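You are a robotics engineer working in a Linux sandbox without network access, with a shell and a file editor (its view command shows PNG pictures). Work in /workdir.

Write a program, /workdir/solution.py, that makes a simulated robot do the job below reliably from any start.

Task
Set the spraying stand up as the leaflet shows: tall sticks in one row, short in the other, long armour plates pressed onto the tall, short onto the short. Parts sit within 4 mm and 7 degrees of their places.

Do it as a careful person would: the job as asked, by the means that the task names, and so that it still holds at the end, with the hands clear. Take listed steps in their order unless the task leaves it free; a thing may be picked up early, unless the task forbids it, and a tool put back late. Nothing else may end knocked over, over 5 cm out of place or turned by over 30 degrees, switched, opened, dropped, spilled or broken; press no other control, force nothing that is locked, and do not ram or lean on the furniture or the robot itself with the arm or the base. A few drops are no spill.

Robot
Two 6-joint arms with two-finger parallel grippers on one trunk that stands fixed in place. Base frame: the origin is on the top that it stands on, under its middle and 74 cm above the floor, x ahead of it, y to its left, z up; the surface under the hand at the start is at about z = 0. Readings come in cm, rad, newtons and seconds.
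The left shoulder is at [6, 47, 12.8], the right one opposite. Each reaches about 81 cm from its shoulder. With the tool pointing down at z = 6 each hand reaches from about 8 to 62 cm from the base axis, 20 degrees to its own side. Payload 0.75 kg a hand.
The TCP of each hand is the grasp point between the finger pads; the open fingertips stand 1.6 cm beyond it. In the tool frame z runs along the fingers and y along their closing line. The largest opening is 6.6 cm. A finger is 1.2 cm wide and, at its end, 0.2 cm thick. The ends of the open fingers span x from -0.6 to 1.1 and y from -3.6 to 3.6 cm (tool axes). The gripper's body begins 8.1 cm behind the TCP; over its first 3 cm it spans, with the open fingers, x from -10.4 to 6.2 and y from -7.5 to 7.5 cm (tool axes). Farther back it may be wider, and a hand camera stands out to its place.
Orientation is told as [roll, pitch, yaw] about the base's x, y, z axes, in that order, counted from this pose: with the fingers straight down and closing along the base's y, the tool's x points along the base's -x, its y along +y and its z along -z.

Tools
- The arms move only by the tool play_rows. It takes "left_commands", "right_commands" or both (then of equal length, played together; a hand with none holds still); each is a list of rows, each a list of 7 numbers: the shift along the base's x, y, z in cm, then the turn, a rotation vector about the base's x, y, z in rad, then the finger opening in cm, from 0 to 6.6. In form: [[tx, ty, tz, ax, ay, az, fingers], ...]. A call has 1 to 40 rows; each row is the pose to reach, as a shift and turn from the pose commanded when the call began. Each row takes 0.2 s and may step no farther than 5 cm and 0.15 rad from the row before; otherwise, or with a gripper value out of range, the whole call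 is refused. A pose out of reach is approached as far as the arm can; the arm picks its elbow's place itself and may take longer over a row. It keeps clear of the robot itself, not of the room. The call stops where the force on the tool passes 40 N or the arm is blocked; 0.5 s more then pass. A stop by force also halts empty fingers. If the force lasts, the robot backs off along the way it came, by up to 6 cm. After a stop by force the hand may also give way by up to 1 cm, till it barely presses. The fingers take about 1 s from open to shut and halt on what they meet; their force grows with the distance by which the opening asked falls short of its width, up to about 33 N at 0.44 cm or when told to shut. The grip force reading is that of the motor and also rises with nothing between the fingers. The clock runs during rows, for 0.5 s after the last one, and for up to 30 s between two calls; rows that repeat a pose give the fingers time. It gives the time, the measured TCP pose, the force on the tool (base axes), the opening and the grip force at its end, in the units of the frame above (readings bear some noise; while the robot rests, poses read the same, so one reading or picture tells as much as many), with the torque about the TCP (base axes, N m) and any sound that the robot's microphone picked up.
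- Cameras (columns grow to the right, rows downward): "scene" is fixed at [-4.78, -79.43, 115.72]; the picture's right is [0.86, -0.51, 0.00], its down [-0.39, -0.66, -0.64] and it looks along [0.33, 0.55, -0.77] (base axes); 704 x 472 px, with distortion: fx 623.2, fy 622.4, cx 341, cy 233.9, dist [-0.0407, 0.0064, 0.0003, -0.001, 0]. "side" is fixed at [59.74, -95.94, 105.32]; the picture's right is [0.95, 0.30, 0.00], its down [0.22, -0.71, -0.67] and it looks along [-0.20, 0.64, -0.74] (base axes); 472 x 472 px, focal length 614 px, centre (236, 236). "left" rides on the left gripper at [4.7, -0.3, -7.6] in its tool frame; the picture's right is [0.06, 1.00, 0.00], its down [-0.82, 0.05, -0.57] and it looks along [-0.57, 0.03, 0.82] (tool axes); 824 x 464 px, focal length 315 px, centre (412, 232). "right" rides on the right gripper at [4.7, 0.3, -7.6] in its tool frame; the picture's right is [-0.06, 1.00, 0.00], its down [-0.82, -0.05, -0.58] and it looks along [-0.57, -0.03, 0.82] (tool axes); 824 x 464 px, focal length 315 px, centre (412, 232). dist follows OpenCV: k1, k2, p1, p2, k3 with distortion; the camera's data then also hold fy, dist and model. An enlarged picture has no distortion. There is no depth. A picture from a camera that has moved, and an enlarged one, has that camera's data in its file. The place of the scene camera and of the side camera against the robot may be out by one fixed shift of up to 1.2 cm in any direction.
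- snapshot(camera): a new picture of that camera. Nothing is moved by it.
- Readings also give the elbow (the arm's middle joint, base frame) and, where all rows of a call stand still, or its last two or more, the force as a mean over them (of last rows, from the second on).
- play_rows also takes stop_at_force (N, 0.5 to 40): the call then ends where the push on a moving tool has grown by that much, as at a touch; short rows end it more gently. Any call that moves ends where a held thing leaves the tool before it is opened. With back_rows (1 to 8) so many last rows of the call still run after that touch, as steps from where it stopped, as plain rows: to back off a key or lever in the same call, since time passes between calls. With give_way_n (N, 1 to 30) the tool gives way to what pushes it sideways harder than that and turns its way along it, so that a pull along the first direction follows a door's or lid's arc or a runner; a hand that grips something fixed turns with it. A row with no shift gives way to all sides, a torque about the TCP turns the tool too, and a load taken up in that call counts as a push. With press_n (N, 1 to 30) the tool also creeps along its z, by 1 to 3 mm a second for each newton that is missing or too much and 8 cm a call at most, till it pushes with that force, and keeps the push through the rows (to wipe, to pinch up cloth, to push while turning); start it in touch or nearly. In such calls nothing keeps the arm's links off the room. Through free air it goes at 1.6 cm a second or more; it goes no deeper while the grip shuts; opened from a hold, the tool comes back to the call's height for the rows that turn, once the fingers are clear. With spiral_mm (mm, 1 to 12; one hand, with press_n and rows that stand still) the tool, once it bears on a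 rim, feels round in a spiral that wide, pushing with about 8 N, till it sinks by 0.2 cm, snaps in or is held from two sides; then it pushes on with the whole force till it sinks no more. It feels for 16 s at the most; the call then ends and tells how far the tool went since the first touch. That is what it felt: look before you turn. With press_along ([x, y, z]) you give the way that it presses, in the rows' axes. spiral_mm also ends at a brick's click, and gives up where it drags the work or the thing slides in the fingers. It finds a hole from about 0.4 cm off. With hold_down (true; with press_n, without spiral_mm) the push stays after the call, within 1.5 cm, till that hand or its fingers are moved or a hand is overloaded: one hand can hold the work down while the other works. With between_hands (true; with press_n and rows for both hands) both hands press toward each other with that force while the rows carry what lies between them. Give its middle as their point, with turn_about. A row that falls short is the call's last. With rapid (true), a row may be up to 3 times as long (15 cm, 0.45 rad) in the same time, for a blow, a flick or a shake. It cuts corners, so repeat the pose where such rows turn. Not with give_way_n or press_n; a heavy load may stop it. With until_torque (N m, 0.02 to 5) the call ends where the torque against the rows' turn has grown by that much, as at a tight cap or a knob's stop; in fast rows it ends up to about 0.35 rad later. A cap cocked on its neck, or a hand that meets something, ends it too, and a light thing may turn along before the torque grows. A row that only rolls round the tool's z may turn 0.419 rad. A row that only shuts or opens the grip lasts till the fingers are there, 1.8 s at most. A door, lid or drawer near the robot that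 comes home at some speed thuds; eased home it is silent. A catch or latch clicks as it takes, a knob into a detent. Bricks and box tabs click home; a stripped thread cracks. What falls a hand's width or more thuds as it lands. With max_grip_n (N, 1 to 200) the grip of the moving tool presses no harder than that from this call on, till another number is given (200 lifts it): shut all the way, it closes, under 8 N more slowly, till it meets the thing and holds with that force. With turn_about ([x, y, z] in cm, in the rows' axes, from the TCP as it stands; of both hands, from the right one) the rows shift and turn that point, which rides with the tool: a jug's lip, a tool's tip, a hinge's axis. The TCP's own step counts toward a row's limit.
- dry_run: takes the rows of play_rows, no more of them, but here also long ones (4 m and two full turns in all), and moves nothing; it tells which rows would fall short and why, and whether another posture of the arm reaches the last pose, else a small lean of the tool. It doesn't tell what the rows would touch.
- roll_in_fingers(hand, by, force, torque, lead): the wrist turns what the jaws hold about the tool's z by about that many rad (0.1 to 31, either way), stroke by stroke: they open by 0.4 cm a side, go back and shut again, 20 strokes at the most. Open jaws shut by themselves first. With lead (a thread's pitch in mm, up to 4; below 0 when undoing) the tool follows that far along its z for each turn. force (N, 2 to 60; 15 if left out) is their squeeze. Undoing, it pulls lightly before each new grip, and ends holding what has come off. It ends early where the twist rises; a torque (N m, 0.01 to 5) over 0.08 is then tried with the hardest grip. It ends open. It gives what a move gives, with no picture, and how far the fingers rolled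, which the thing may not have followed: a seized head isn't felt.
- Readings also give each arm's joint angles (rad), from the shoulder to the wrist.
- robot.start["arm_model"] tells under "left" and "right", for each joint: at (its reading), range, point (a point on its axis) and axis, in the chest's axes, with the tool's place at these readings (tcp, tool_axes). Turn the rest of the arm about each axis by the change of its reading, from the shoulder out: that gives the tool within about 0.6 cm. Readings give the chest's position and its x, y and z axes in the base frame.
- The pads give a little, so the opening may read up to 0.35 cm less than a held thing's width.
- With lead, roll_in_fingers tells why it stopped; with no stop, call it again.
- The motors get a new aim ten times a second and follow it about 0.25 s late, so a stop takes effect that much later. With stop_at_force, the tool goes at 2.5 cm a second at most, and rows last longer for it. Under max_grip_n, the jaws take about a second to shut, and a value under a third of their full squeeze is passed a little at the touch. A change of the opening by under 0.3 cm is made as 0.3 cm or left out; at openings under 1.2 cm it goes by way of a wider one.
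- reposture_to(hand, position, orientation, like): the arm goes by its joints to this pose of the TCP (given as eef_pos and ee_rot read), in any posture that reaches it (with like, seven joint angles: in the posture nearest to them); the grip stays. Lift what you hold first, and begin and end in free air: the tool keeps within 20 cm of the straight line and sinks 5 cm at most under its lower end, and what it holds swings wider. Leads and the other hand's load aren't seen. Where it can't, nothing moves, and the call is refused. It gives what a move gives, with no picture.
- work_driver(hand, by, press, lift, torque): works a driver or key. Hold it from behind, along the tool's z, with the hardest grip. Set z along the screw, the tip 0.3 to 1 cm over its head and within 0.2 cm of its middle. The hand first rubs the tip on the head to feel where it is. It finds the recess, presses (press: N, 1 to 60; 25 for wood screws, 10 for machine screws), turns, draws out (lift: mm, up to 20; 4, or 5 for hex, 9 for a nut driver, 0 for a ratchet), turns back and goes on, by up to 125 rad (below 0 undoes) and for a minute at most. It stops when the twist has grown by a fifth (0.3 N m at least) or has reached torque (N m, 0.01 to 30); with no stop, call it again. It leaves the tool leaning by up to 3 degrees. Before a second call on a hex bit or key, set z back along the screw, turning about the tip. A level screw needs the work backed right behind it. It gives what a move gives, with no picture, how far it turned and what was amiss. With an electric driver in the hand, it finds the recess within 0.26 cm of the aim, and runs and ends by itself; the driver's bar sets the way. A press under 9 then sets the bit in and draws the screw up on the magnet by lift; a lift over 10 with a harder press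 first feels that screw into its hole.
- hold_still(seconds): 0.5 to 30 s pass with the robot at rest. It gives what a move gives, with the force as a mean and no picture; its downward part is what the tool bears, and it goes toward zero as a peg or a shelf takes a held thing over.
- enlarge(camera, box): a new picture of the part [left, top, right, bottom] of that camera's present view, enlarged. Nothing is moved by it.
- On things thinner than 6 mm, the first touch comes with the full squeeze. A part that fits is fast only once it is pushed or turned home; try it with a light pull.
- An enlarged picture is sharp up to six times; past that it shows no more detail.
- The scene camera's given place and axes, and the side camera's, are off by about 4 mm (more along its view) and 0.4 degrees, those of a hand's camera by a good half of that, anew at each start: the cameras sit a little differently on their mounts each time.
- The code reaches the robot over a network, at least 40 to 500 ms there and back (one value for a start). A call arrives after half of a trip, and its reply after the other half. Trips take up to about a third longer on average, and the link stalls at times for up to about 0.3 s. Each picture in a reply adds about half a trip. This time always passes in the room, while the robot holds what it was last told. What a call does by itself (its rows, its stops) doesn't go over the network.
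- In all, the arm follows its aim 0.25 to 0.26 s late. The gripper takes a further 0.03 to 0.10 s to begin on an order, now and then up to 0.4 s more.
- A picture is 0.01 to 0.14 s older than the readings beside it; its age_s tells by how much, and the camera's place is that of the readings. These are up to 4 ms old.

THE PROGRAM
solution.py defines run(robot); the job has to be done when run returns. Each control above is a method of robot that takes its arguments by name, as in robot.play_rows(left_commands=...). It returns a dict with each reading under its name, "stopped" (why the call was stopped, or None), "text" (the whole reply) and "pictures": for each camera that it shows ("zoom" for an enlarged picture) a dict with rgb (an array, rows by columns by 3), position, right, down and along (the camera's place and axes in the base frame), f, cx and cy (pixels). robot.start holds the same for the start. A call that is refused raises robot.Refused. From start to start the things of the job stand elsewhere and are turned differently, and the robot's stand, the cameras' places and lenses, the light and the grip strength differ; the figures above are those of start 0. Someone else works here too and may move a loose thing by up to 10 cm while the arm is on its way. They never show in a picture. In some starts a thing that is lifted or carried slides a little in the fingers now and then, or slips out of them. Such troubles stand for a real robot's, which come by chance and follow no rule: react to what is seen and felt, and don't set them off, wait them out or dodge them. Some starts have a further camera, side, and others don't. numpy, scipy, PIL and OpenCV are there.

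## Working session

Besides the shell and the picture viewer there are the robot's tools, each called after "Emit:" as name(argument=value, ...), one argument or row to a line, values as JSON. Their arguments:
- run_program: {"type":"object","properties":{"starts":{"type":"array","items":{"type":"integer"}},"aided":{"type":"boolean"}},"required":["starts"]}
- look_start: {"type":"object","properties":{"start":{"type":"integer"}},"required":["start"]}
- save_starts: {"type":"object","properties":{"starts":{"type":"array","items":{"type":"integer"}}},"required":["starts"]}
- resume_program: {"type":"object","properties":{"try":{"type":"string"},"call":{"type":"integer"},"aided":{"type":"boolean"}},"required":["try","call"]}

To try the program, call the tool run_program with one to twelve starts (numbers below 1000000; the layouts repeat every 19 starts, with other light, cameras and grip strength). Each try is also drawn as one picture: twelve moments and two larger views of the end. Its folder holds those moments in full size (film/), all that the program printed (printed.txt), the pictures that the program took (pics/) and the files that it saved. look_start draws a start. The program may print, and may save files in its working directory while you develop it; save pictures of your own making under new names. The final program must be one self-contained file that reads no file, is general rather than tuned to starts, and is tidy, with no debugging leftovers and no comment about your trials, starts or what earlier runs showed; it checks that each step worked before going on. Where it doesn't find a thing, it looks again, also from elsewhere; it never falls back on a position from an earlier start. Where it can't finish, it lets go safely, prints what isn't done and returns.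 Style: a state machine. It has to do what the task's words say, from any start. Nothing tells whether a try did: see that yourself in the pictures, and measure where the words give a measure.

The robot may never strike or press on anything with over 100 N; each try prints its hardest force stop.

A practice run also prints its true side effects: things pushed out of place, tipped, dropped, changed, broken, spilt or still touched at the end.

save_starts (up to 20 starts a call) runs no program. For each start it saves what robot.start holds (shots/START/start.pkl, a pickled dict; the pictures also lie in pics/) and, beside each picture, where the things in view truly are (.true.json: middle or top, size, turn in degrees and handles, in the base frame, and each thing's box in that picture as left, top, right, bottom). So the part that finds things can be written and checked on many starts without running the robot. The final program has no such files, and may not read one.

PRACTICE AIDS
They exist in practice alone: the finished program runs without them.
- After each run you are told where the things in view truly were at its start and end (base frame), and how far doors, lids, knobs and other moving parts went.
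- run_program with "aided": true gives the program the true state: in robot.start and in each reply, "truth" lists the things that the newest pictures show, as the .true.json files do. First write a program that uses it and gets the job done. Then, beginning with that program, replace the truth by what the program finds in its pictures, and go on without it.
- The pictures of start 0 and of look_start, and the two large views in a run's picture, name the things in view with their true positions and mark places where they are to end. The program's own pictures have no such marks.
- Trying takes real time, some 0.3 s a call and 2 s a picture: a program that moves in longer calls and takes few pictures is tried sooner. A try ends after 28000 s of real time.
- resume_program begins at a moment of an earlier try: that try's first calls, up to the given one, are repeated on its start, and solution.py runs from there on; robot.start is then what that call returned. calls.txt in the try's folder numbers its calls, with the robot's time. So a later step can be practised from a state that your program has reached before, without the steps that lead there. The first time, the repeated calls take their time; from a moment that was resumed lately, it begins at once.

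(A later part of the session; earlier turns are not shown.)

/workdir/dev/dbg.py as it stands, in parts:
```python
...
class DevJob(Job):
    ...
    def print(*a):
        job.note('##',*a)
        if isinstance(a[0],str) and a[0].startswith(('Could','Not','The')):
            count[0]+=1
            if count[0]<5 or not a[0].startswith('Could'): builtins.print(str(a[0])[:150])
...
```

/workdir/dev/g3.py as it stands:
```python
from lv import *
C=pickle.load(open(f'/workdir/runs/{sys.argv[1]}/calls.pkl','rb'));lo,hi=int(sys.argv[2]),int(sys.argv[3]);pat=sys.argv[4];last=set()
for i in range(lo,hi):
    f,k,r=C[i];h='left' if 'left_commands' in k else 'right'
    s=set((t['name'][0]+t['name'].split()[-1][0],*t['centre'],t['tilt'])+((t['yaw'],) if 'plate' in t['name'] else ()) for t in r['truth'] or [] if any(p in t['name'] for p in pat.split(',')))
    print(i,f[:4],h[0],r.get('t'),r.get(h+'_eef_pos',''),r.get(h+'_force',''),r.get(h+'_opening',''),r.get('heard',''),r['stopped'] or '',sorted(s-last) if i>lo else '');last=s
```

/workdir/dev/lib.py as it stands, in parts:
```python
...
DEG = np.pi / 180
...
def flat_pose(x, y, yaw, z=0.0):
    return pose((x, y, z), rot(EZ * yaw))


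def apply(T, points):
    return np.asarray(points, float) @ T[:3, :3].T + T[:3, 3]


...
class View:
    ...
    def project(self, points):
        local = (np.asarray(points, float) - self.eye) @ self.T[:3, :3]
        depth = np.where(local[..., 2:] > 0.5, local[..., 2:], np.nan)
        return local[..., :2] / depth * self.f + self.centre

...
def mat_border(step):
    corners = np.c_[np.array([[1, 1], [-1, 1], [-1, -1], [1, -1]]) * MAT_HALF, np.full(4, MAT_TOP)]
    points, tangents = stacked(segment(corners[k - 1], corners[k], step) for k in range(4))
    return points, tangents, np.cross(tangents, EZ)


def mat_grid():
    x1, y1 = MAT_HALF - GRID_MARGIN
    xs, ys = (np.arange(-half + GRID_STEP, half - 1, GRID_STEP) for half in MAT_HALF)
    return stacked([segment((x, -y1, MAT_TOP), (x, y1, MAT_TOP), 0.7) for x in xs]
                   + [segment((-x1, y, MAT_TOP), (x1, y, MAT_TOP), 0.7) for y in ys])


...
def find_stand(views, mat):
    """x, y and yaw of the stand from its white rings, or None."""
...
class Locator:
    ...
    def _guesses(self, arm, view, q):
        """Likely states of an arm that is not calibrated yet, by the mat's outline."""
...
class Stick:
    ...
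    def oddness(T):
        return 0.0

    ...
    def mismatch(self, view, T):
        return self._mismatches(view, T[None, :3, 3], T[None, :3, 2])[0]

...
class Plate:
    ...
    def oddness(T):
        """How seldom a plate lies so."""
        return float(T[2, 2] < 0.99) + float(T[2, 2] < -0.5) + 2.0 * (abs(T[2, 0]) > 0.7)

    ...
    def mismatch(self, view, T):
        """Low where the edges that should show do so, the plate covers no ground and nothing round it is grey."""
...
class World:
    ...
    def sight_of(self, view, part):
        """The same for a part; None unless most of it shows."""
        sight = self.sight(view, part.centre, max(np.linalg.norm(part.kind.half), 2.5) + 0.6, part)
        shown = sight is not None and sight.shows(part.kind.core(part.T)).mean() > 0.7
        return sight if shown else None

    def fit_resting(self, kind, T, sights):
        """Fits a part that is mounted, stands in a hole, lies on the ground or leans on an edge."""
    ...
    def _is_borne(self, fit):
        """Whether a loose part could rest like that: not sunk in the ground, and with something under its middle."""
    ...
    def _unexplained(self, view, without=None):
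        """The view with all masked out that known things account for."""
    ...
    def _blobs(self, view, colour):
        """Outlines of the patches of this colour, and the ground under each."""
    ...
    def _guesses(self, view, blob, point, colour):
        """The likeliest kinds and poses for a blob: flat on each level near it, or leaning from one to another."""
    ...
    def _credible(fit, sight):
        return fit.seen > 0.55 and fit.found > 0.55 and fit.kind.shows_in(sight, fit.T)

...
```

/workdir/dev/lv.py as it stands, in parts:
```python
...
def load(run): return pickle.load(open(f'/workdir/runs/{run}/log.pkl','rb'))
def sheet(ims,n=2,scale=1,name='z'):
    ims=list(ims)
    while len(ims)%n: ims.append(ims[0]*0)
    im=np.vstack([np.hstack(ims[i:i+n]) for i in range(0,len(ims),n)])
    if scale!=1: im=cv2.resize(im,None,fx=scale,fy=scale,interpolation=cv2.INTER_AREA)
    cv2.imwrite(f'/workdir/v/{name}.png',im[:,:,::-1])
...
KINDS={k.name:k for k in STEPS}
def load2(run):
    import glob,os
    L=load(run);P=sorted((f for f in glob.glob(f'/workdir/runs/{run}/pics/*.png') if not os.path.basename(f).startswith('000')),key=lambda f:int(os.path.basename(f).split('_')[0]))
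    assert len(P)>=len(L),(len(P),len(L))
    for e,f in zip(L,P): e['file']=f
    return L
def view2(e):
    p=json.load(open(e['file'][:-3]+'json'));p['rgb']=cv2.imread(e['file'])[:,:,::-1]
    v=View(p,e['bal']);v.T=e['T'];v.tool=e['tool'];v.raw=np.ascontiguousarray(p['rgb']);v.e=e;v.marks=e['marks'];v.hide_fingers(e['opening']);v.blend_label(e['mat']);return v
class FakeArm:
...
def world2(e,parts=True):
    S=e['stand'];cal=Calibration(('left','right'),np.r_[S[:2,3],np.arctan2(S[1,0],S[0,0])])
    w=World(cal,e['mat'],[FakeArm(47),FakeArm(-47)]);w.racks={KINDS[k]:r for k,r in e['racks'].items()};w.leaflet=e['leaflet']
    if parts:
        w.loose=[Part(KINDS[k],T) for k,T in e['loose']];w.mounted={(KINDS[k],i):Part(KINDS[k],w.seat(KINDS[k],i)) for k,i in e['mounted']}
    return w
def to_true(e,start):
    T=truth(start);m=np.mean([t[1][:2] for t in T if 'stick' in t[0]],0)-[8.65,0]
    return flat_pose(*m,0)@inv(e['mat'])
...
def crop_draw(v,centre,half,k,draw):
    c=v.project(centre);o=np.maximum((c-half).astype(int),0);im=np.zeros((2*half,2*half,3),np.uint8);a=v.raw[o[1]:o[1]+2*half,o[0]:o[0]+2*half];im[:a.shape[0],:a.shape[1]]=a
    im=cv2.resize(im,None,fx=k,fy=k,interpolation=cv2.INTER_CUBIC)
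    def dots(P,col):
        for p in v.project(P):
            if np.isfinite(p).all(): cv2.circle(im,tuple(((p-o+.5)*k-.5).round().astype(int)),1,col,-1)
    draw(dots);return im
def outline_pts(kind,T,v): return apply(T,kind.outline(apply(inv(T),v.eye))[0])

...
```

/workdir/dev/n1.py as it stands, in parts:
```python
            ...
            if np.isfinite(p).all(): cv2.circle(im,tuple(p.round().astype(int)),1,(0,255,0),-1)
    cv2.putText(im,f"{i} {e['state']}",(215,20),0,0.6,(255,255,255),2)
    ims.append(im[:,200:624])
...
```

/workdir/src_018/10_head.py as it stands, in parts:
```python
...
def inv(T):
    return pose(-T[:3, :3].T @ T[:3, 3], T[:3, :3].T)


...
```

View /workdir/v/z.png

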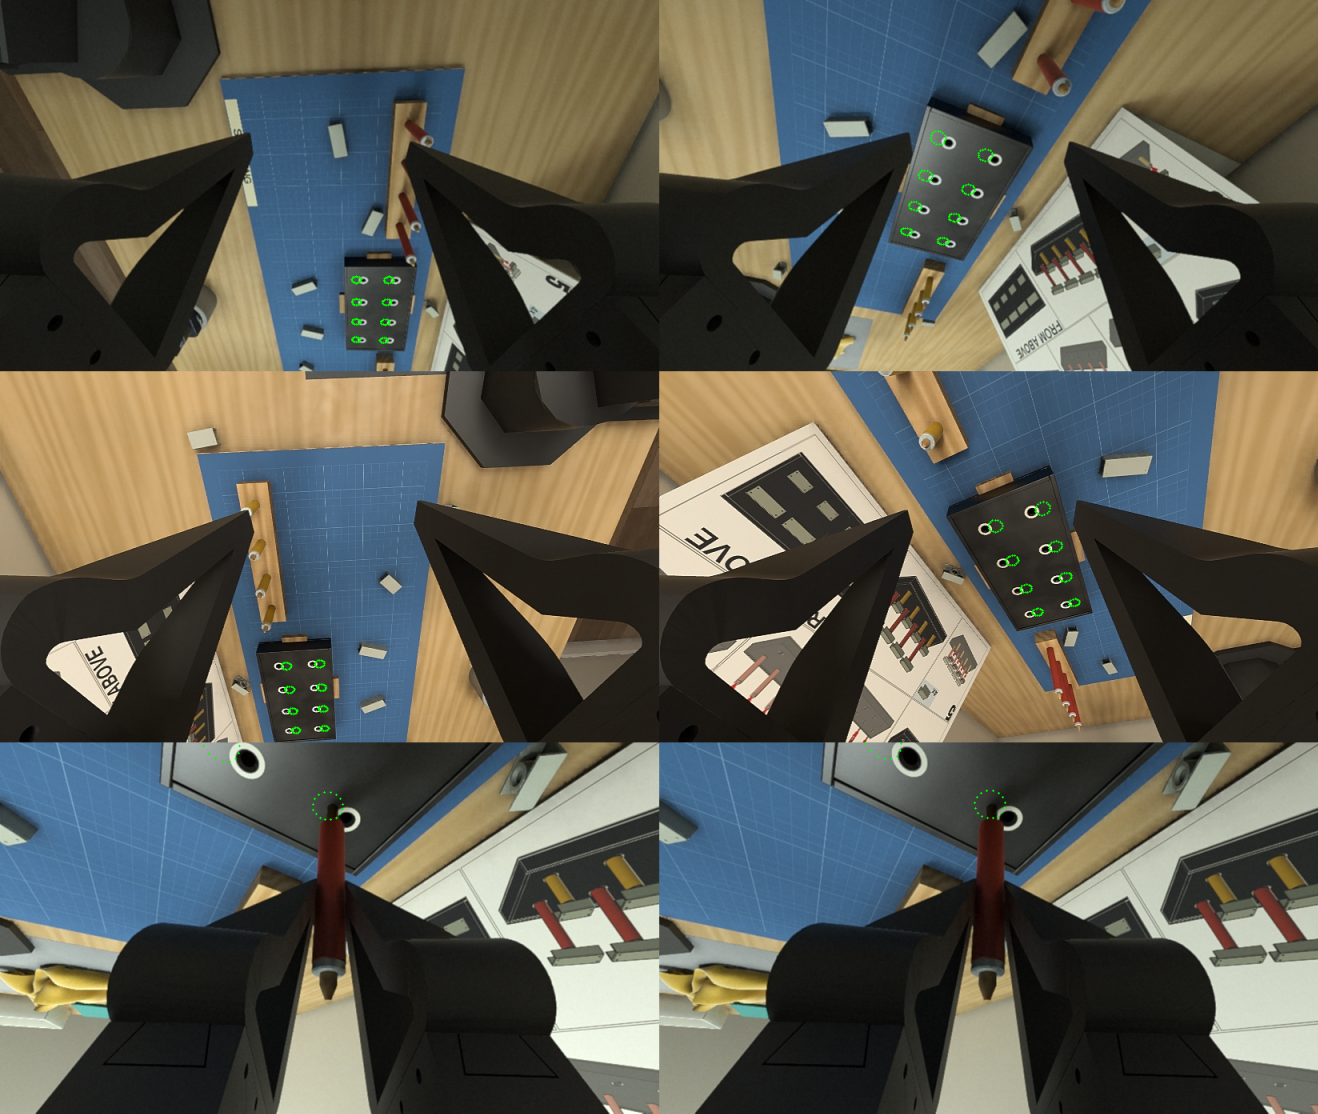

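```bash
cd /workdir; cat src/40_locate.py
```

```text
# ------------------------------------------------- the mat, the stand, the hand

def top_view(view, colour, z, low, high, scale):
    """A colour mask laid flat at height z: rows along x, columns along y."""
    xs, ys = (np.arange(low[k], high[k], 1 / scale) for k in (0, 1))
    points = np.stack([*np.meshgrid(xs, ys, indexing="ij"), np.full((len(xs), len(ys)), z)], -1)
    return view.colour_at(colour, points) * view.shows(points)


def mat_border(step):
    corners = np.c_[np.array([[1, 1], [-1, 1], [-1, -1], [1, -1]]) * MAT_HALF, np.full(4, MAT_TOP)]
    points, tangents = stacked(segment(corners[k - 1], corners[k], step) for k in range(4))
    return points, tangents, np.cross(tangents, EZ)


def mat_grid():
    x1, y1 = MAT_HALF - GRID_MARGIN
    xs, ys = (np.arange(-half + GRID_STEP, half - 1, GRID_STEP) for half in MAT_HALF)
    return stacked([segment((x, -y1, MAT_TOP), (x, y1, MAT_TOP), 0.7) for x in xs]
                   + [segment((-x1, y, MAT_TOP), (x1, y, MAT_TOP), 0.7) for y in ys])


def border_match(view, cameras, mats):
    """How well the mat's outline fits the picture, for each pair of camera and mat poses."""
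    points, _, outward = mat_border(2.5)
    frames = np.linalg.inv(cameras) @ mats
    contrast = (view.masks["mat"] / np.float32(255) - view.masks["wood"] / np.float32(255)) * (view.masks["free"] > 0)
    total = 0
    for depth in (-2.5, -1.2, -0.4, 0.4, 1.2, 2.5):
        local = (points + depth * outward) @ np.swapaxes(frames[:, :3, :3], 1, 2) + frames[:, None, :3, 3]
        pixels = local[..., :2] / np.maximum(local[..., 2:], 0.5) * view.f + view.centre
        total = total - np.sign(depth) * sample(contrast, pixels).sum(1)
    return total / (6 * len(points))


def find_mat(views):
    """The mat's pose from the fixed cameras, or None."""
    scale, low, high = 2, np.array([-15.0, -90.0]), np.array([90.0, 90.0])
    contrast = sum(top_view(view, "mat", MAT_TOP, low, high, scale)
                   - top_view(view, "wood", MAT_TOP, low, high, scale) for view in views) / len(views)
    cells = np.moveaxis(np.mgrid[-100:101, -100:101], 0, -1) / scale
    best = (0.0, None)
    for yaw in np.arange(-45, 45.1, 0.5) * DEG:
        beyond = np.max(np.abs(cells @ rot(EZ * yaw)[:2, :2]) - MAT_HALF, -1)
        kernel = np.clip(-beyond * scale, -1, 1) * (beyond < 4)
        scores = cv2.filter2D(contrast, -1, kernel / np.abs(kernel).sum(), borderType=cv2.BORDER_CONSTANT)
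        if scores.max() > best[0]:
            best = scores.max(), flat_pose(*(np.unravel_index(scores.argmax(), scores.shape) + low * scale) / scale, yaw)
    return best[1] if best[0] > 0.3 else None


def find_stand(views, mat):
    """x, y and yaw of the stand from its white rings, or None."""
    scale = 6
    low, high = mat[:2, 3] - MAT_HALF, mat[:2, 3] + MAT_HALF
    radii = np.hypot(*np.mgrid[-10:11, -10:11]) / scale
    ring, surround = (radii > 0.45) & (radii < RING_RADIUS), (radii > 1.1) & (radii < 1.65)
    votes = []
    for view in views:
        white = top_view(view, "white", STAND_TOP, low, high, scale)
        other = sum(top_view(view, name, STAND_TOP, low, high, scale) for name in ("white", "mat", "wood"))
        votes.append(np.maximum(0, cv2.filter2D(white, -1, ring / ring.sum())
                                - 2 * cv2.filter2D(other, -1, surround / surround.sum())))
    votes = cv2.GaussianBlur(np.max(votes, 0), (0, 0), 1.5)
    peaks = np.argwhere((votes > 0.15) & (votes == cv2.dilate(votes, np.ones((15, 15))))) / scale + low
    best = None
    for a, b in itertools.permutations(peaks, 2):
        if abs(np.linalg.norm(b - a) - 3 * HOLE_PITCH) < 0.7 and b[1] > a[1]:
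            yaw = np.arctan2(a[0] - b[0], b[1] - a[1])
            for first in (0, 4):
                place = np.r_[a - apply(flat_pose(0, 0, yaw), HOLES[first])[:2], yaw]
                misses = np.linalg.norm(apply(flat_pose(*place), HOLES)[:, None, :2] - peaks, axis=2).min(1)
                if np.sum(misses < 0.6) >= 7 and (best is None or np.median(misses) < best[0]):
                    best = np.median(misses), place
    return None if best is None else best[1]


class Locator:
    """Finds a hand camera's true pose from the mat and the stand, and learns the arm's errors from it."""
    FLOOR = np.diag(np.r_[[0.015] * 3, [0.04 * DEG] * 3, 0.01, 0.01, 0.03 * DEG] ** 2)

    def __init__(self, calibration, mat):
        self.calibration, self.mat = calibration, mat
        self.stand_known = False
        self.grid, self.border = mat_grid(), mat_border(0.7)
        self.rings = stacked(circle(hole, RING_RADIUS, 20) for hole in HOLES)

    def _place(self, arm, view, q, x):
        """Sets the view's poses by the state x; returns how camera and stand follow that state."""
        block = self.calibration.blocks[arm.name]
        errors = x[block] + np.vstack([np.zeros(Calibration.SIZE), 1e-5 * np.eye(Calibration.SIZE)])
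        tools = arm.tool_at(q, errors)
        cameras = tools @ np.array([arm.camera_in_tool(e) for e in errors])
        view.tool, view.T = tools[0], cameras[0]
        H = np.zeros((9, len(x)))
        H[:3, block] = (cameras[1:, :3, 3] - view.eye).T / 1e-5
        H[3:6, block] = rotvec(cameras[1:, :3, :3] @ view.T[:3, :3].T).T / 1e-5
        H[6:, :3] = np.eye(3)
        return H

    def _marks(self, view, x, reach):
        """Found marks: their points in their own frame, whether on the stand, normals and pixels."""
        kinds = [(self.mat, *self.grid, None, "mat"), (self.mat, *self.border, "mat")]
        if self.stand_known:
            kinds.append((flat_pose(*x[:3]), *self.rings, "white"))
        marks = []
        for frame, local, tangents, outward, colour in kinds:
            points, R = apply(frame, local), frame[:3, :3]
            use = view.shows(points) & (np.linalg.norm(points - view.eye, axis=1) < 55)
            limit = min(reach, 5) if colour == "white" else reach
            found, normals, pixels = view.trace(points[use], tangents[use] @ R.T,
                                                None if outward is None else outward[use] @ R.T, colour, limit)
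            weight = 0.3 if outward is not None and colour == "mat" else 1.0
            marks.append((local[use][found], np.full(found.sum(), colour == "white"), normals, pixels,
                          np.full(found.sum(), weight)))
        return stacked(marks)

    def _fit(self, arm, view, q, x, reaches):
        """Iterated Kalman update from the state x; returns the state, its covariance and the marks that fit."""
        x0, P = self.calibration.x, self.calibration.P
        H = self._place(arm, view, q, x)
        for reach in reaches:
            local, on_stand, normals, pixels, trust = self._marks(view, x, reach)
            for scale in (max(0.7 * reach, 2.0), max(0.35 * reach, 1.2)):
                points = np.where(on_stand[:, None], apply(flat_pose(*x[:3]), local), apply(self.mat, local))
                misses = np.nan_to_num(np.sum((pixels - view.project(points)) * normals, 1), nan=99)
                G = view.gradient(points, normals)
                swing = np.cross(points - [*x[:2], 0], G)[:, 2]
                A = np.c_[-G, -np.cross(points - view.eye, G), np.c_[G[:, :2], swing] * on_stand[:, None]]
                weighted = A.T * trust * robust_weights(misses, scale) / 1.5 ** 2
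                blur = np.linalg.inv(np.eye(9) + weighted @ A @ self.FLOOR)
                information, pull = blur @ weighted @ A, blur @ weighted @ misses
                gain = P @ H.T @ np.linalg.inv(np.eye(9) + information @ H @ P @ H.T)
                x = x0 + gain @ (pull + information @ H @ (x - x0))
                H = self._place(arm, view, q, x)
        P = P - gain @ information @ H @ P
        return x, (P + P.T) / 2, int(np.sum(np.abs(misses) < 1.2)), len(misses)

    def _guesses(self, arm, view, q):
        """Likely states of an arm that is not calibrated yet, by the mat's outline."""
        calibration, random = self.calibration, np.random.default_rng(0)
        block = calibration.blocks[arm.name]
        states = random.multivariate_normal(calibration.x, calibration.P, 2500, method="eigh")
        for spread in (0.4, 0.2, 0.1, None):
            cameras = arm.tool_at(q, states[:, block]) @ arm.camera_in_tool()
            best = states[np.argsort(border_match(view, cameras, self.mat))[::-1][:20]]
            if spread is None:
                best[:, block][:, Calibration.EYE] = calibration.x[block][Calibration.EYE]
                return best[:5]
            noise = random.multivariate_normal(0 * calibration.x, calibration.P, 1000, method="eigh")
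            states = np.repeat(best, 50, 0) + spread * noise

    def locate(self, arm, view):
        """Sets the view's true pose; returns how many marks bear it out."""
        calibration = self.calibration
        arm.read_camera(view.T)
        q = arm.q
        H = self._place(arm, view, q, calibration.x)
        view.hide_fingers(arm.opening)
        variances = np.diag(H @ calibration.P @ H.T)
        doubt = view.f * np.sqrt(variances[:3].max() / 20 ** 2 + variances[3:6].max())
        starts = self._guesses(arm, view, q) if doubt > 8 else [calibration.x]
        reaches = (12, 8, 4, 3) if doubt > 2.5 else (6, 3)
        x, P, fitting, total = max((self._fit(arm, view, q, x, reaches) for x in starts), key=lambda fit: fit[2])
        good = fitting >= max(0.6 * total, 120 if doubt > 8 else 25)
        if good:
            calibration.x, calibration.P = x, P
        self._place(arm, view, q, calibration.x)
        view.hide_fingers(arm.opening)
        view.blend_label(self.mat)
        return fitting if good else 0
```

```bash
cd /workdir/dev; python3 - <<'EOF'
from lv import *
import glob
L=load2('030_start85')
for i in range(4,13):
    e=L[i];S=e['stand'];print(i,e['state'],e['arm'],e['marks'],S[:2,3],round(np.arctan2(S[1,0],S[0,0])/DEG,2))
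print(find_stand([view2(e) for e in L[:6]],L[0]['mat']))
for d in sorted(glob.glob('/workdir/runs/0[23][089]_*')):
    L=pickle.load(open(d+'/log.pkl','rb'))
    if len(L)>12: print(d[-11:],np.array([L[i]['stand'][:2,3]-L[i]['mat'][:2,3] for i in (6,7,11,-1)]).ravel(),end=' | ')
EOF
sed -n 60,116p ../src/20_kin.py
```

```text
4 ORIENT left 331 [30.5  0.5] 0.0
5 ORIENT left 130 [30.5  0.5] 0.0
6 ORIENT right 530 [35.43  0.59] -0.23
7 ORIENT right 488 [35.42  0.6 ] -0.24
8 ORIENT right 357 [35.43  0.62] -0.25
9 ORIENT right 328 [35.36  0.62] -0.06
10 ORIENT right 346 [35.36  0.65] -0.02
11 ORIENT right 136 [35.36  0.65] -0.02
12 APPROACH left 219 [35.36  0.65] -0.02
[36.53  0.6   0.  ]
        roll_axis = rest @ self.axes[5]
        bend = np.arccos(np.clip(roll_axis @ self.axes[3], -1, 1))
        turn[..., 4] = np.sign(self.bend0) * bend - self.bend0
        bent = self._turn(4, turn[..., 4])
        turn[..., 3] = angle_about(self.axes[3], bent @ self.axes[5], roll_axis)
        rest = np.swapaxes(self._turn(3, turn[..., 3]) @ bent, -1, -2) @ rest
        turn[..., 5] = angle_about(self.axes[5], self.axes[4], rest @ self.axes[4])
        return wrap(self.q0 + turn)

    def comfort(self, q):
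        """Least room left (rad) to a joint limit, a stretched elbow or a straight wrist."""
        limits = np.minimum(q - self.limits[:, 0], self.limits[:, 1] - q).min(-1)
        elbow = -(self.angles0[2] + self.signs[2] * (q[..., 2] - self.q0[2])) - 0.35
        wrist = np.abs(self.bend0 + q[..., 4] - self.q0[4]) - 0.25
        return np.nan_to_num(np.minimum(limits, np.minimum(elbow, wrist)), nan=-9.0)

    def gravity_arms(self, q):
        """Lever of the hand's weight about each joint, in units of 30 cm."""
        T, points, axes = self.chain(q)
        centre = T[..., :3, 3] - 12 * T[..., :3, 2] - 2 * T[..., :3, 0]
        return np.sum(axes * np.cross(centre[..., None, :] - points, -EZ), -1) / 30


class Calibration:
    """Kalman filter over both arms' errors and the stand's place on the mat."""
    OFFSET, SAG, PLAY, BASE, EYE = slice(0, 6), slice(6, 12), slice(12, 18), slice(18, 21), slice(21, 27)
    SIZE = 27
    PLAY_SIGMA = np.array([1.5, 1.5, 1.5, 2.5, 2.5, 3.0]) * 1e-3

    def __init__(self, names, stand):
        per_arm = np.r_[np.array([2, 2, 2, 4, 4, 4]) * DEG, 0, 0.01, 0.01, 0.02, 0.02, 0,
                        self.PLAY_SIGMA, 1.5, 1.5, 0.4, [0.25] * 3, [0.3 * DEG] * 3]
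        self.blocks = {name: slice(3 + i * self.SIZE, 3 + (i + 1) * self.SIZE) for i, name in enumerate(names)}
        self.x = np.r_[stand, np.zeros(self.SIZE * len(names))]
        self.P = np.diag(np.r_[0.5, 0.5, 1.0 * DEG, np.tile(per_arm, len(names))] ** 2)

    @property
    def stand(self):
        return flat_pose(*self.x[:3])

    def errors(self, name):
        return self.x[self.blocks[name]]

    def loosen_stand(self):
        """A push may shift the stand within its cleats."""
        self.P[:3, :3] += np.diag([0.06, 0.06, 0.25 * DEG]) ** 2

    def forget_play(self, name, travel):
        """The play in a joint changes as the arm moves on."""
        keep = np.exp(-(np.abs(travel) + 0.3 * np.abs(travel).max()) / 0.15)
        index = np.arange(len(self.x))[self.blocks[name]][self.PLAY]
        self.x[index] *= keep
        self.P[index] *= keep[:, None]
        self.P[:, index] *= keep
        self.P[index, index] += (1 - keep ** 2) * self.PLAY_SIGMA ** 2

Traceback (most recent call last):
  File "<stdin>", line 8, in <module>
FileNotFoundError: [Errno 2] No such file or directory: '/workdir/runs/020_start42/log.pkl'
```

```bash
cd /workdir/dev; grep -n -B4 -A22 "fingers closed" ../runs/030_start79/trace.txt | cut -c1-220; grep -n -B3 -A12 "in sight" ../runs/030_start76/trace.txt | cut -c1-220 | head -40
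```

```text
136-RELEASE>CHECK call 546-548 look 128 t 944.8 cpu 0.0 
137-CHECK>CHOOSE call 548-549 look 129 t None cpu 0.1 [-0.02  0.04 -0.01  0.24  0.06 -0.26]True
138-CHOOSE>APPROACH call 549-549 look 129 t None cpu 0.7 right short plate [ 52.36 -28.74   1.  ] up[-0.01  0.43  0.9 ] w1.8 -> 4 cost 5.0 z[-0.42  0.25 -0.88]
139-APPROACH>GRIP call 549-552 look 130 t None cpu 1.3 
140:## Could not close the fingers on the part: the fingers closed to 0.0 cm on a short plate
141-GRIP>RECOVER call 552-557 look 131 t 963.9 cpu 1.5 
142-RECOVER>CHOOSE call 557-560 look 132 t None cpu 0.4 
143-CHOOSE>APPROACH call 560-560 look 132 t None cpu 0.8 right short plate [ 52.4  -28.77   0.95] up[0.   0.43 0.9 ] w1.8 -> 4 cost 7.0 z[-0.43  0.13 -0.9 ]
144-## Could not hover over the part and measure it: the short plate does not show where it was
145-APPROACH>RECOVER call 560-563 look 133 t None cpu 1.9 
146-RECOVER>CHOOSE call 563-565 look 134 t None cpu 0.5 
147-CHOOSE>SEARCH call 565-565 look 134 t None cpu 0.0 
148-SEARCH>CHOOSE call 565-567 look 135 t None cpu 0.6 [0, 0, 0, 0]
149-CHOOSE>APPROACH call 567-567 look 135 t None cpu 0.2 right short plate [ 51.12 -28.69   1.44] up[-0. -0.  1.] w1.8 -> 4 cost 3.7 z[ 0.   -0.26 -0.97]
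150-APPROACH>CHOOSE call 567-569 look 136 t None cpu 0.7 
151-## Could not decide which part goes where next: no short plate is in sight and in reach
152-CHOOSE>RECOVER call 569-569 look 136 t None cpu 0.7 
153-RECOVER>CHOOSE call 569-571 look 137 t None cpu 0.3 
154-CHOOSE>SEARCH call 571-571 look 137 t None cpu 0.0 
155-SEARCH>CHOOSE call 571-573 look 138 t None cpu 1.1 [0, 0, 0, 0]
156-CHOOSE>APPROACH call 573-573 look 138 t None cpu 1.0 right short plate [ 52.24 -28.84   0.65] up[0. 0. 1.] w3.0 -> [31.07 -6.04  1.45] cost 6.1 z[-0.  0. -1.]
157-APPROACH>CHOOSE call 573-575 look 139 t None cpu 0.8 
158-CHOOSE>APPROACH call 575-575 look 139 t None cpu 1.7 right short plate [ 51.46 -28.66   1.46] up[-0.  0. -1.] w3.0 -> [24.98  3.9   1.7 ] cost 14.1 z[ 0.5  -0.   -0.86]
159-APPROACH>CHOOSE call 575-578 look 140 t None cpu 1.9 
160-CHOOSE>APPROACH call 578-578 look 140 t None cpu 0.2 right short plate [ 51.18 -28.78   1.46] up[-0.  0.  1.] w1.8 -> 4 cost 4.9 z[ 0.   -0.26 -0.97]
161-APPROACH>CHOOSE call 578-581 look 141 t None cpu 1.0 
162-## Could not decide which part goes where next: no short plate is in sight and in reach
95-PRESS>RELEASE call 297-314 look 83 t 576.1 cpu 0.1  hold [0.17 0.01 1.02] found 0.96 seen 1.00 miss [0.16 0.05]
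96-RELEASE>CHECK call 314-316 look 83 t 581.0 cpu 0.0 
97-CHECK>CHOOSE call 316-317 look 84 t None cpu 0.3 [-0.02  0.    0.07  0.68 -0.04 -0.15]True
98:## Could not decide which part goes where next: no long plate is in sight and in reach
99-CHOOSE>RECOVER call 317-317 look 84 t None cpu 0.0 
100-RECOVER>CHOOSE call 317-319 look 85 t None cpu 0.2 
101-CHOOSE>SEARCH call 319-319 look 85 t None cpu 0.0 
102-SEARCH>CHOOSE call 319-321 look 86 t None cpu 0.2 [0, 1, 0, -1]
103-CHOOSE>SEARCH call 321-321 look 86 t None cpu 0.0 
104-SEARCH>CHOOSE call 321-323 look 87 t None cpu 0.7 [0, 0, 0, 0]
105-CHOOSE>APPROACH call 323-323 look 87 t None cpu 0.8 left long plate [31.5  24.11  1.43] up[-0.01 -0.01  1.  ] w1.8 -> [23.5   5.    1.45] cost 5.1 z[ 0.01 -0.   -1.  ]
106-APPROACH>GRIP call 323-326 look 88 t None cpu 0.9 
107-GRIP>CARRY call 326-334 look 89 t 616.3 cpu 0.4 
108-CARRY>ALIGN call 334-336 look 90 t 619.3 cpu 0.1  hold [ 0.17 -0.01  1.11] found 0.93 seen 1.00 miss [0.16 2.92]
109-ALIGN>SET_DOWN call 336-337 look 91 t None cpu 0.6  hold [0.17 0.   1.1 ] found 0.97 seen 1.00 miss [0.19 3.06]
110-SET_DOWN>RELEASE call 337-338 look 91 t 622.6 cpu 0.0  hold [0.17 0.   1.1 ] found 0.97 seen 1.00 miss [ 0.02 -0.02]
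```

```bash
cd /workdir/dev; cat > q2.py <<'EOF'
from lv import *
run=sys.argv[1];L=load2(run);ims=[]
for i in map(int,sys.argv[2:]):
    e=L[i];v=view2(e);v.raw=(255*(v.raw/255)**0.8).astype(np.uint8)
    nx=L[min(i+1,len(L)-1)]
    tgt=e['target'] or nx['target'] or last;last=tgt;c=tgt[1][:3,3]
    def draw(dots):
        for k,T in nx['loose']:
            if np.linalg.norm(T[:3,3]-c)<4: dots(outline_pts(KINDS[k],T,v),(255,0,0))
        if e['target']: dots(outline_pts(KINDS[tgt[0]],tgt[1],v),(0,255,0))
    if not np.isfinite(v.project(c)).all(): continue
    im=crop_draw(v,c,55,3,draw);cv2.putText(im,f"{i} {e['state']}",(5,20),0,0.6,(255,255,255),2);ims.append(im)
sheet(ims,4)
EOF
python3 q2.py 030_start79 129 130 131 132 133 134 135 137 138 139 140 141; python3 g3.py 030_start79 549 562 "short bent" | cut -c1-200
```

```text
549 play r 950.1 [50.82, -14.22, 16.17] [-11.7, -7.2, -4.1] 2.6   
550 play r 954.3 [54.17, -32.0, 7.18] [-16.3, -3.0, -1.8] 2.6   []
551 snap r None      []
552 play r 957.5 [52.56, -31.54, 3.46] [10.0, 2.1, -3.2] 2.6   []
553 snap r None      []
554 play r 960.9 [51.75, -30.83, 2.11] [14.9, 3.1, -2.0] 2.6   [('sp', 51.5, -30.3, 0.7, 0, -92.0)]
555 play r 962.2 [52.02, -30.93, 2.14] [12.0, 1.8, -0.6] 2.6   []
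556 play r 963.9 [52.26, -30.88, 2.63] [7.8, 2.5, 0.4] 0.0   [('sp', 38.4, -2.7, 8.2, 0, -91.0), ('sp', 38.5, 2.7, 8.2, 0, 90.0), ('sp', 38.5, 8.1, 8.2, 0, -91.0), ('sp', 50.9, -30.3, 0.7, 0, -90.0)]
557 play r 965.6 [52.17, -30.88, 2.57] [4.3, 1.2, -0.7] 3.0   []
558 play r 967.4 [53.74, -31.89, 6.35] [-14.5, -2.8, -1.7] 3.0   []
559 snap r None      []
560 play r 972.4 [54.17, -31.33, 6.6] [-17.2, -2.6, -1.1] 2.6   []
561 play r 975.8 [54.11, -31.04, 6.22] [-8.7, -2.0, -2.1] 2.6   []Traceback (most recent call last):
  File "/workdir/dev/q2.py", line 4, in <module>
    e=L[i];v=view2(e);v.raw=(255*(v.raw/255)**0.8).astype(np.uint8)
      ~^^^
IndexError: list index out of range
```

View /workdir/v/z.png

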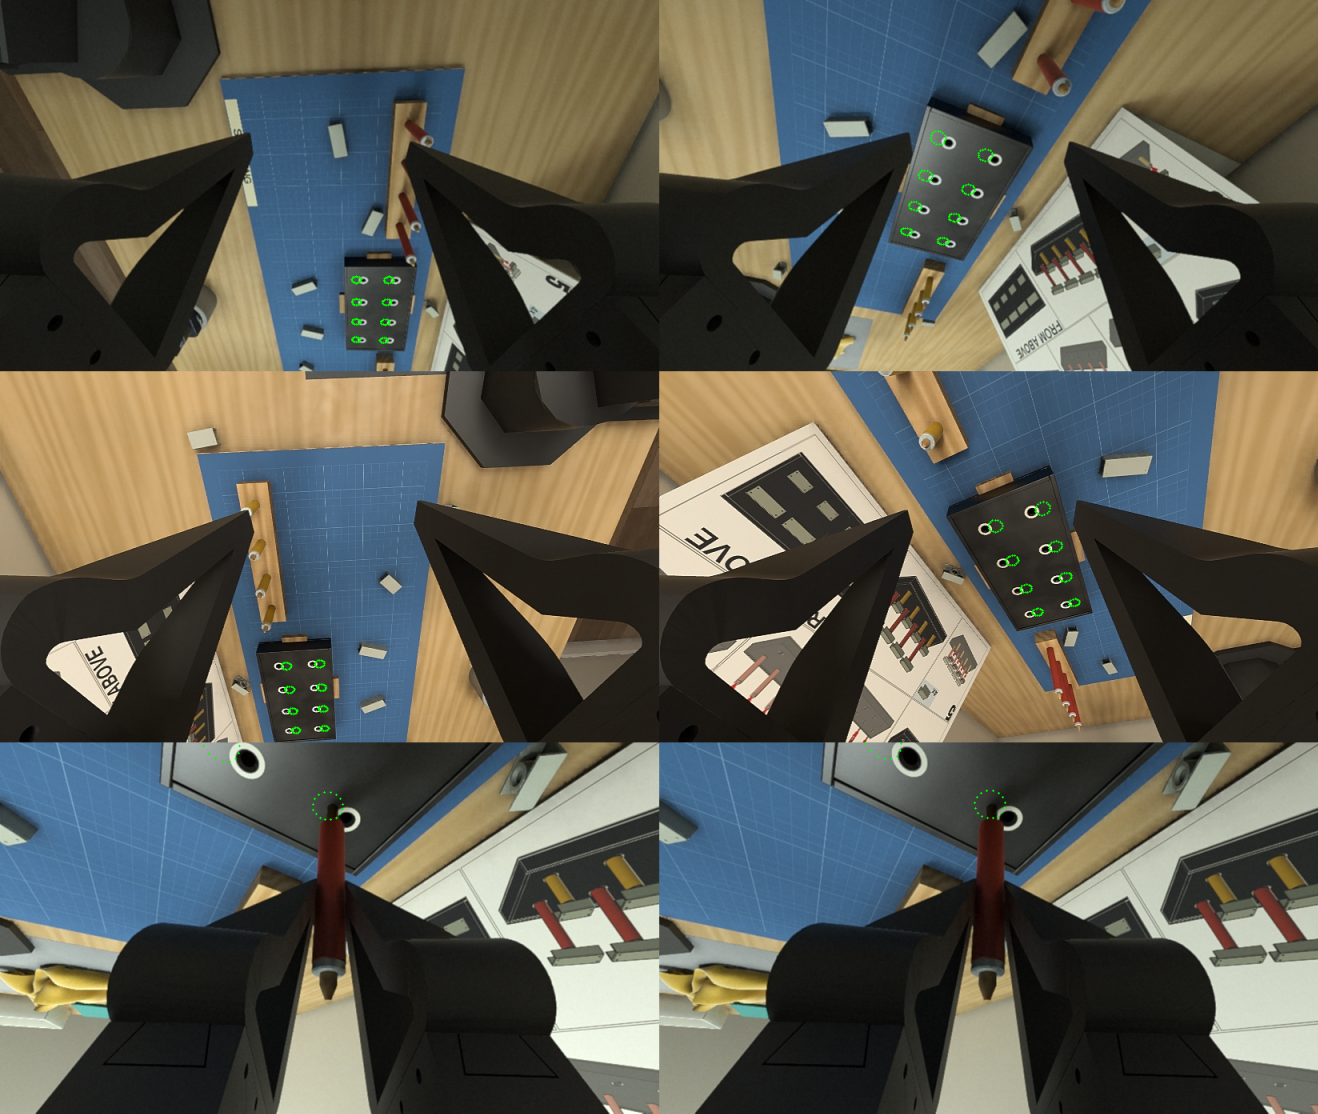

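```bash
cd /workdir/dev; python3 q2.py 030_start79 129 130 131 132 133 134 135 136 137 138 139 140
```

```text
(no output)
```

View /workdir/v/z.png

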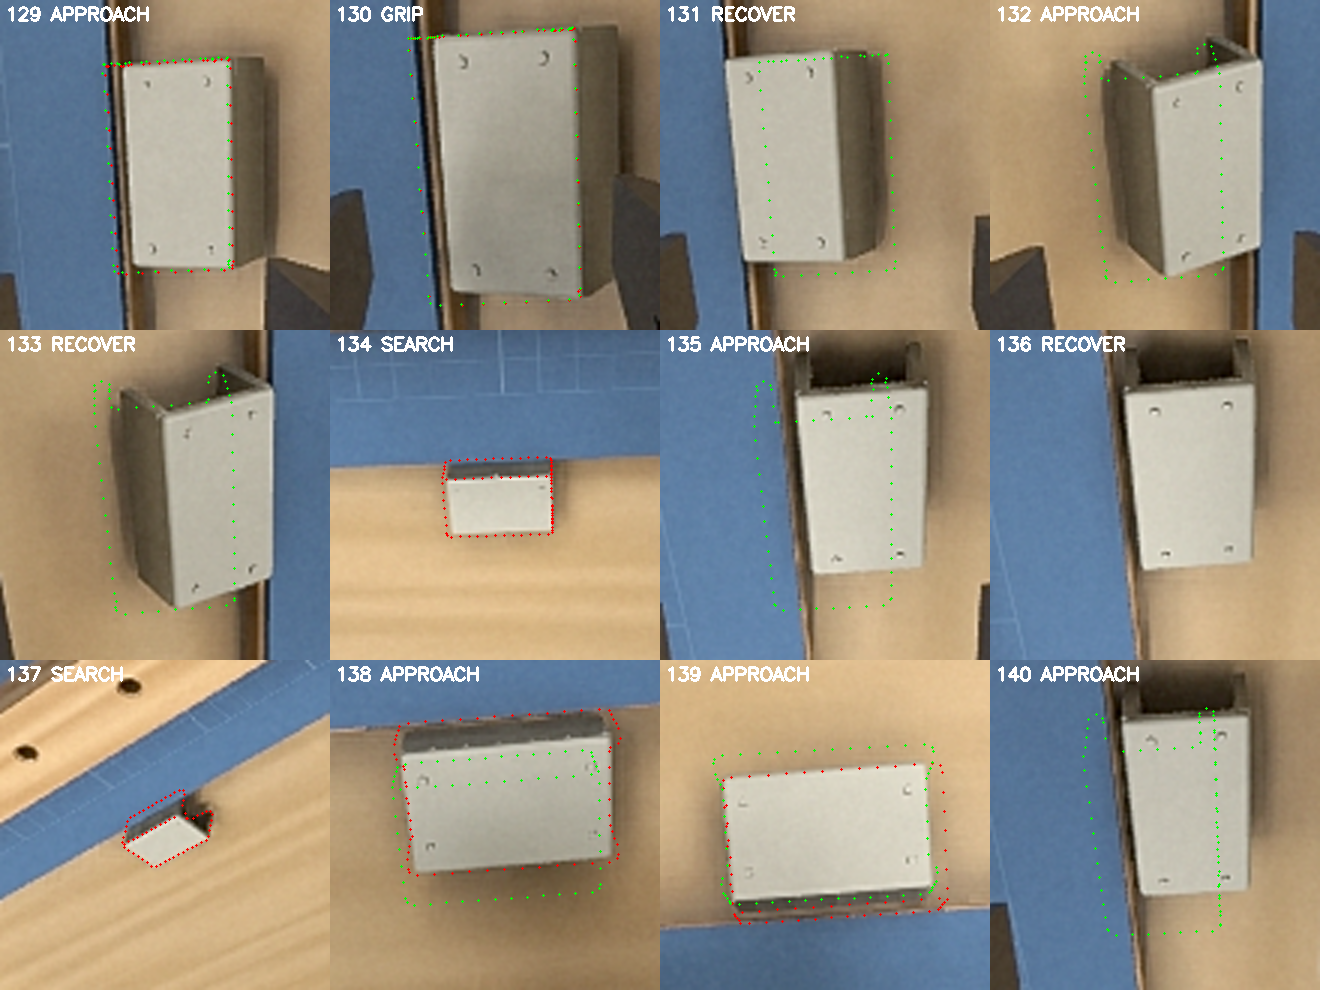

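```bash
cd /workdir/dev; cat > q3.py <<'EOF'
from lv import *
run=sys.argv[1];L=load2(run);st=int(run.split('start')[1])
for i in map(int,sys.argv[2:]):
    e=L[i];v=view2(e);w=world2(e);k=KINDS[e['target'][0]];T0=e['target'][1]
    F=inv(to_true(e,st));t=min((t for t in e['truth'] if 'plate' in t['name']),key=lambda t:np.linalg.norm(apply(F,t['centre'])-T0[:3,3]))
    print(i,'truth',apply(F,t['centre']),t['tilt'],t['yaw'],t['size'],'mat edge',e['mat'][0,3]+15)
    part=min(w.loose,key=lambda p:np.linalg.norm(p.centre-T0[:3,3]));s=w.sight_of(v,part);rest=w._unexplained(v,part)
    G=[(k,T0),(k,F@flat_pose(*t['centre'][:2],t['yaw']*DEG,t['centre'][2]))]
    for blob,point in w._blobs(rest,'grey'):
        if np.linalg.norm(point-part.centre)<2: G+=w._guesses(rest,blob,point,'grey')
    R=[]
    for n,(kk,T) in enumerate(G):
        f=w.fit_resting(kk,T,[s]);m=kk.mismatch(s,f.T);c=m-.3*f.found+.3*(not w._is_borne(f))+.03*kk.oddness(f.T)
        R.append((c,n,kk.name[0],T[:3,3],f.T[:3,3],f.T[2,:3],round(m,2),round(f.found,2),w._is_borne(f),w._credible(f,s)))
    for r in sorted(R,key=lambda r:r[0])[:4]+R[1:2]: print('  %.2f'%r[0],*r[1:])
EOF
python3 q3.py 030_start79 129 130 132 135 138 139 140
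```

```text
129 truth [ 52.71 -28.76   0.7 ] 0 -90.0 [3.0, 1.8, 1.3] mat edge 51.0
  -0.45 18 s [ 52.67 -28.76   0.84] [ 52.39 -28.77   0.92] [0.01 0.4  0.92] -0.22 0.87 True True
  -0.45 0 s [ 52.36 -28.74   1.  ] [ 52.39 -28.78   0.91] [0.01 0.4  0.92] -0.21 0.89 True True
  -0.45 22 s [ 52.58 -28.78   0.84] [ 52.39 -28.77   0.92] [0.02 0.4  0.92] -0.21 0.89 True True
  -0.45 28 s [ 52.6  -28.75   0.99] [ 52.41 -28.69   0.96] [0.12 0.4  0.91] -0.23 0.83 True True
  -0.31 1 s [ 52.71 -28.76   0.7 ] [ 52.65 -28.76   0.63] [-0.  0.  1.] -0.03 0.92 True True
130 truth [ 52.71 -28.76   0.7 ] 0 -90.0 [3.0, 1.8, 1.3] mat edge 51.0
  -0.44 8 s [ 52.48 -28.88   0.65] [ 52.67 -28.77   0.63] [ 0. -0.  1.] -0.16 0.96 True True
  -0.44 12 s [ 53.13 -28.71   1.45] [ 52.67 -28.77   0.63] [ 0. -0.  1.] -0.16 0.94 True True
  -0.44 2 s [ 52.75 -28.81   0.65] [ 52.67 -28.77   0.63] [ 0. -0.  1.] -0.16 0.94 True True
  -0.44 1 s [ 52.71 -28.76   0.7 ] [ 52.67 -28.77   0.63] [-0.  0.  1.] -0.15 0.94 True True
  -0.44 1 s [ 52.71 -28.76   0.7 ] [ 52.67 -28.77   0.63] [-0.  0.  1.] -0.15 0.94 True True
132 truth [ 51.81 -28.66   0.7 ] 0 -90.0 [3.0, 1.8, 1.3] mat edge 51.0
  -0.15 26 s [ 51.76 -28.74   0.99] [ 51.63 -28.81   1.02] [-0.05  0.39  0.92] -0.02 0.54 True False
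  -0.11 23 s [ 51.81 -29.02   1.06] [ 51.65 -28.85   1.08] [-0.05  0.43  0.9 ] 0.02 0.53 True False
  -0.11 27 s [ 51.76 -28.74   0.99] [ 51.7  -28.39   1.08] [ 0.06 -0.53 -0.85] -0.0 0.54 True False
  -0.09 1 s [ 51.81 -28.66   0.7 ] [ 51.66 -28.59   0.64] [0. 0. 1.] -0.14 0.83 False True
  -0.09 1 s [ 51.81 -28.66   0.7 ] [ 51.66 -28.59   0.64] [0. 0. 1.] -0.14 0.83 False True
135 truth [ 51.81 -28.66   0.7 ] 0 -90.0 [3.0, 1.8, 1.3] mat edge 51.0
  -0.23 0 s [ 51.12 -28.69   1.44] [ 51.56 -28.33   1.46] [0. 0. 1.] -0.01 0.73 True True
  -0.16 8 s [ 51.62 -28.09   1.45] [ 51.64 -28.3    1.45] [0. 0. 1.] 0.01 0.59 True True
  -0.13 4 s [ 51.65 -28.58   0.65] [ 51.68 -28.67   0.63] [ 0. -0.  1.] -0.17 0.85 False True
  -0.13 6 s [ 51.66 -28.96   0.65] [ 51.68 -28.67   0.63] [ 0. -0.  1.] -0.17 0.85 False True
  -0.13 1 s [ 51.81 -28.66   0.7 ] [ 51.68 -28.67   0.63] [-0.  0.  1.] -0.17 0.85 False True
138 truth [ 51.81 -28.66   0.7 ] 0 -90.0 [3.0, 1.8, 1.3] mat edge 51.0
  -0.27 22 s [ 51.65 -28.71   0.99] [ 51.61 -28.65   1.08] [-0.06  0.63  0.78] -0.07 0.75 True False
  -0.24 9 s [ 51.31 -28.71   1.45] [ 51.45 -28.66   1.44] [-0.  0. -1.] -0.08 0.72 True True
  -0.24 13 s [ 51.44 -28.72   1.45] [ 51.46 -28.67   1.44] [-0.  0. -1.] -0.08 0.71 True True
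  -0.15 18 s [ 51.66 -28.7    0.84] [ 51.69 -28.68   0.66] [-0.03  0.05  1.  ] -0.15 1.0 False True
  -0.14 1 s [ 51.81 -28.66   0.7 ] [ 51.71 -28.67   0.64] [ 0.   -0.01  1.  ] -0.14 1.0 False True
139 truth [ 51.81 -28.66   0.7 ] 0 -90.0 [3.0, 1.8, 1.3] mat edge 51.0
  -0.30 10 s [ 51.1  -28.63   1.45] [ 51.18 -28.78   1.45] [-0.  0.  1.] -0.08 0.74 True True
  -0.15 8 s [ 51.15 -28.63   1.45] [ 51.22 -28.81   1.45] [-0.  0.  1.] 0.03 0.61 True True
  -0.14 4 s [ 51.25 -28.63   0.65] [ 51.46 -28.69   0.63] [-0. -0.  1.] -0.17 0.9 False True
  -0.13 2 s [ 51.31 -28.64   0.65] [ 51.46 -28.69   0.63] [ 0. -0.  1.] -0.17 0.88 False True
  -0.13 1 s [ 51.81 -28.66   0.7 ] [ 51.46 -28.69   0.63] [0. 0. 1.] -0.17 0.87 False True
140 truth [ 51.81 -28.66   0.7 ] 0 -90.0 [3.0, 1.8, 1.3] mat edge 51.0
  -0.13 1 s [ 51.81 -28.66   0.7 ] [ 51.67 -28.7    0.63] [-0.  0.  1.] -0.16 0.9 False True
  -0.13 6 s [ 51.68 -28.98   0.65] [ 51.67 -28.71   0.63] [ 0.01 -0.    1.  ] -0.16 0.9 False True
  -0.12 4 s [ 51.69 -28.62   0.65] [ 51.67 -28.69   0.63] [ 0. -0.  1.] -0.16 0.87 False True
  -0.04 20 s [ 51.41 -28.41   1.06] [ 51.62 -28.55   0.83] [0.1  0.08 0.99] -0.1 0.83 False True
  -0.13 1 s [ 51.81 -28.66   0.7 ] [ 51.67 -28.7    0.63] [-0.  0.  1.] -0.16 0.9 False True
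```

```bash
cd /workdir/dev; cat > q4.py <<'EOF'
from lv import *
L=load2('030_start79');ims=[]
for i in (129,132,135,138,139,137):
    e=L[i];v=view2(e);c=np.array([51.7,-28.7,.7]);print(i,e['marks'],np.arctan2(e['mat'][1,0],e['mat'][0,0])/DEG,apply(inv(e['mat']),c),v.eye)
    def draw(dots):
        P=mat_border(0.15)[0];dots(apply(e['mat'],P),(255,0,0));dots(apply(e['mat'],P*[1,1,0]),(255,255,0));dots(apply(e['mat'],mat_grid()[0]),(0,255,0))
    ims.append(crop_draw(v,c,100,2,draw))
sheet(ims,3)
EOF
python3 q4.py
```

```text
129 199 0.5 [ 15.44 -30.34   0.7 ] [ 59.39 -27.55  14.84]
132 0 0.5 [ 15.44 -30.34   0.7 ] [ 58.33 -34.95  12.82]
135 55 0.5 [ 15.44 -30.34   0.7 ] [ 51.27 -20.56  13.61]
138 0 0.5 [ 15.44 -30.34   0.7 ] [ 47.32 -28.88  14.99]
139 54 0.5 [ 15.44 -30.34   0.7 ] [ 48.47 -28.53  15.59]
137 202 0.5 [ 15.44 -30.34   0.7 ] [31.87 -3.53 25.06]
```

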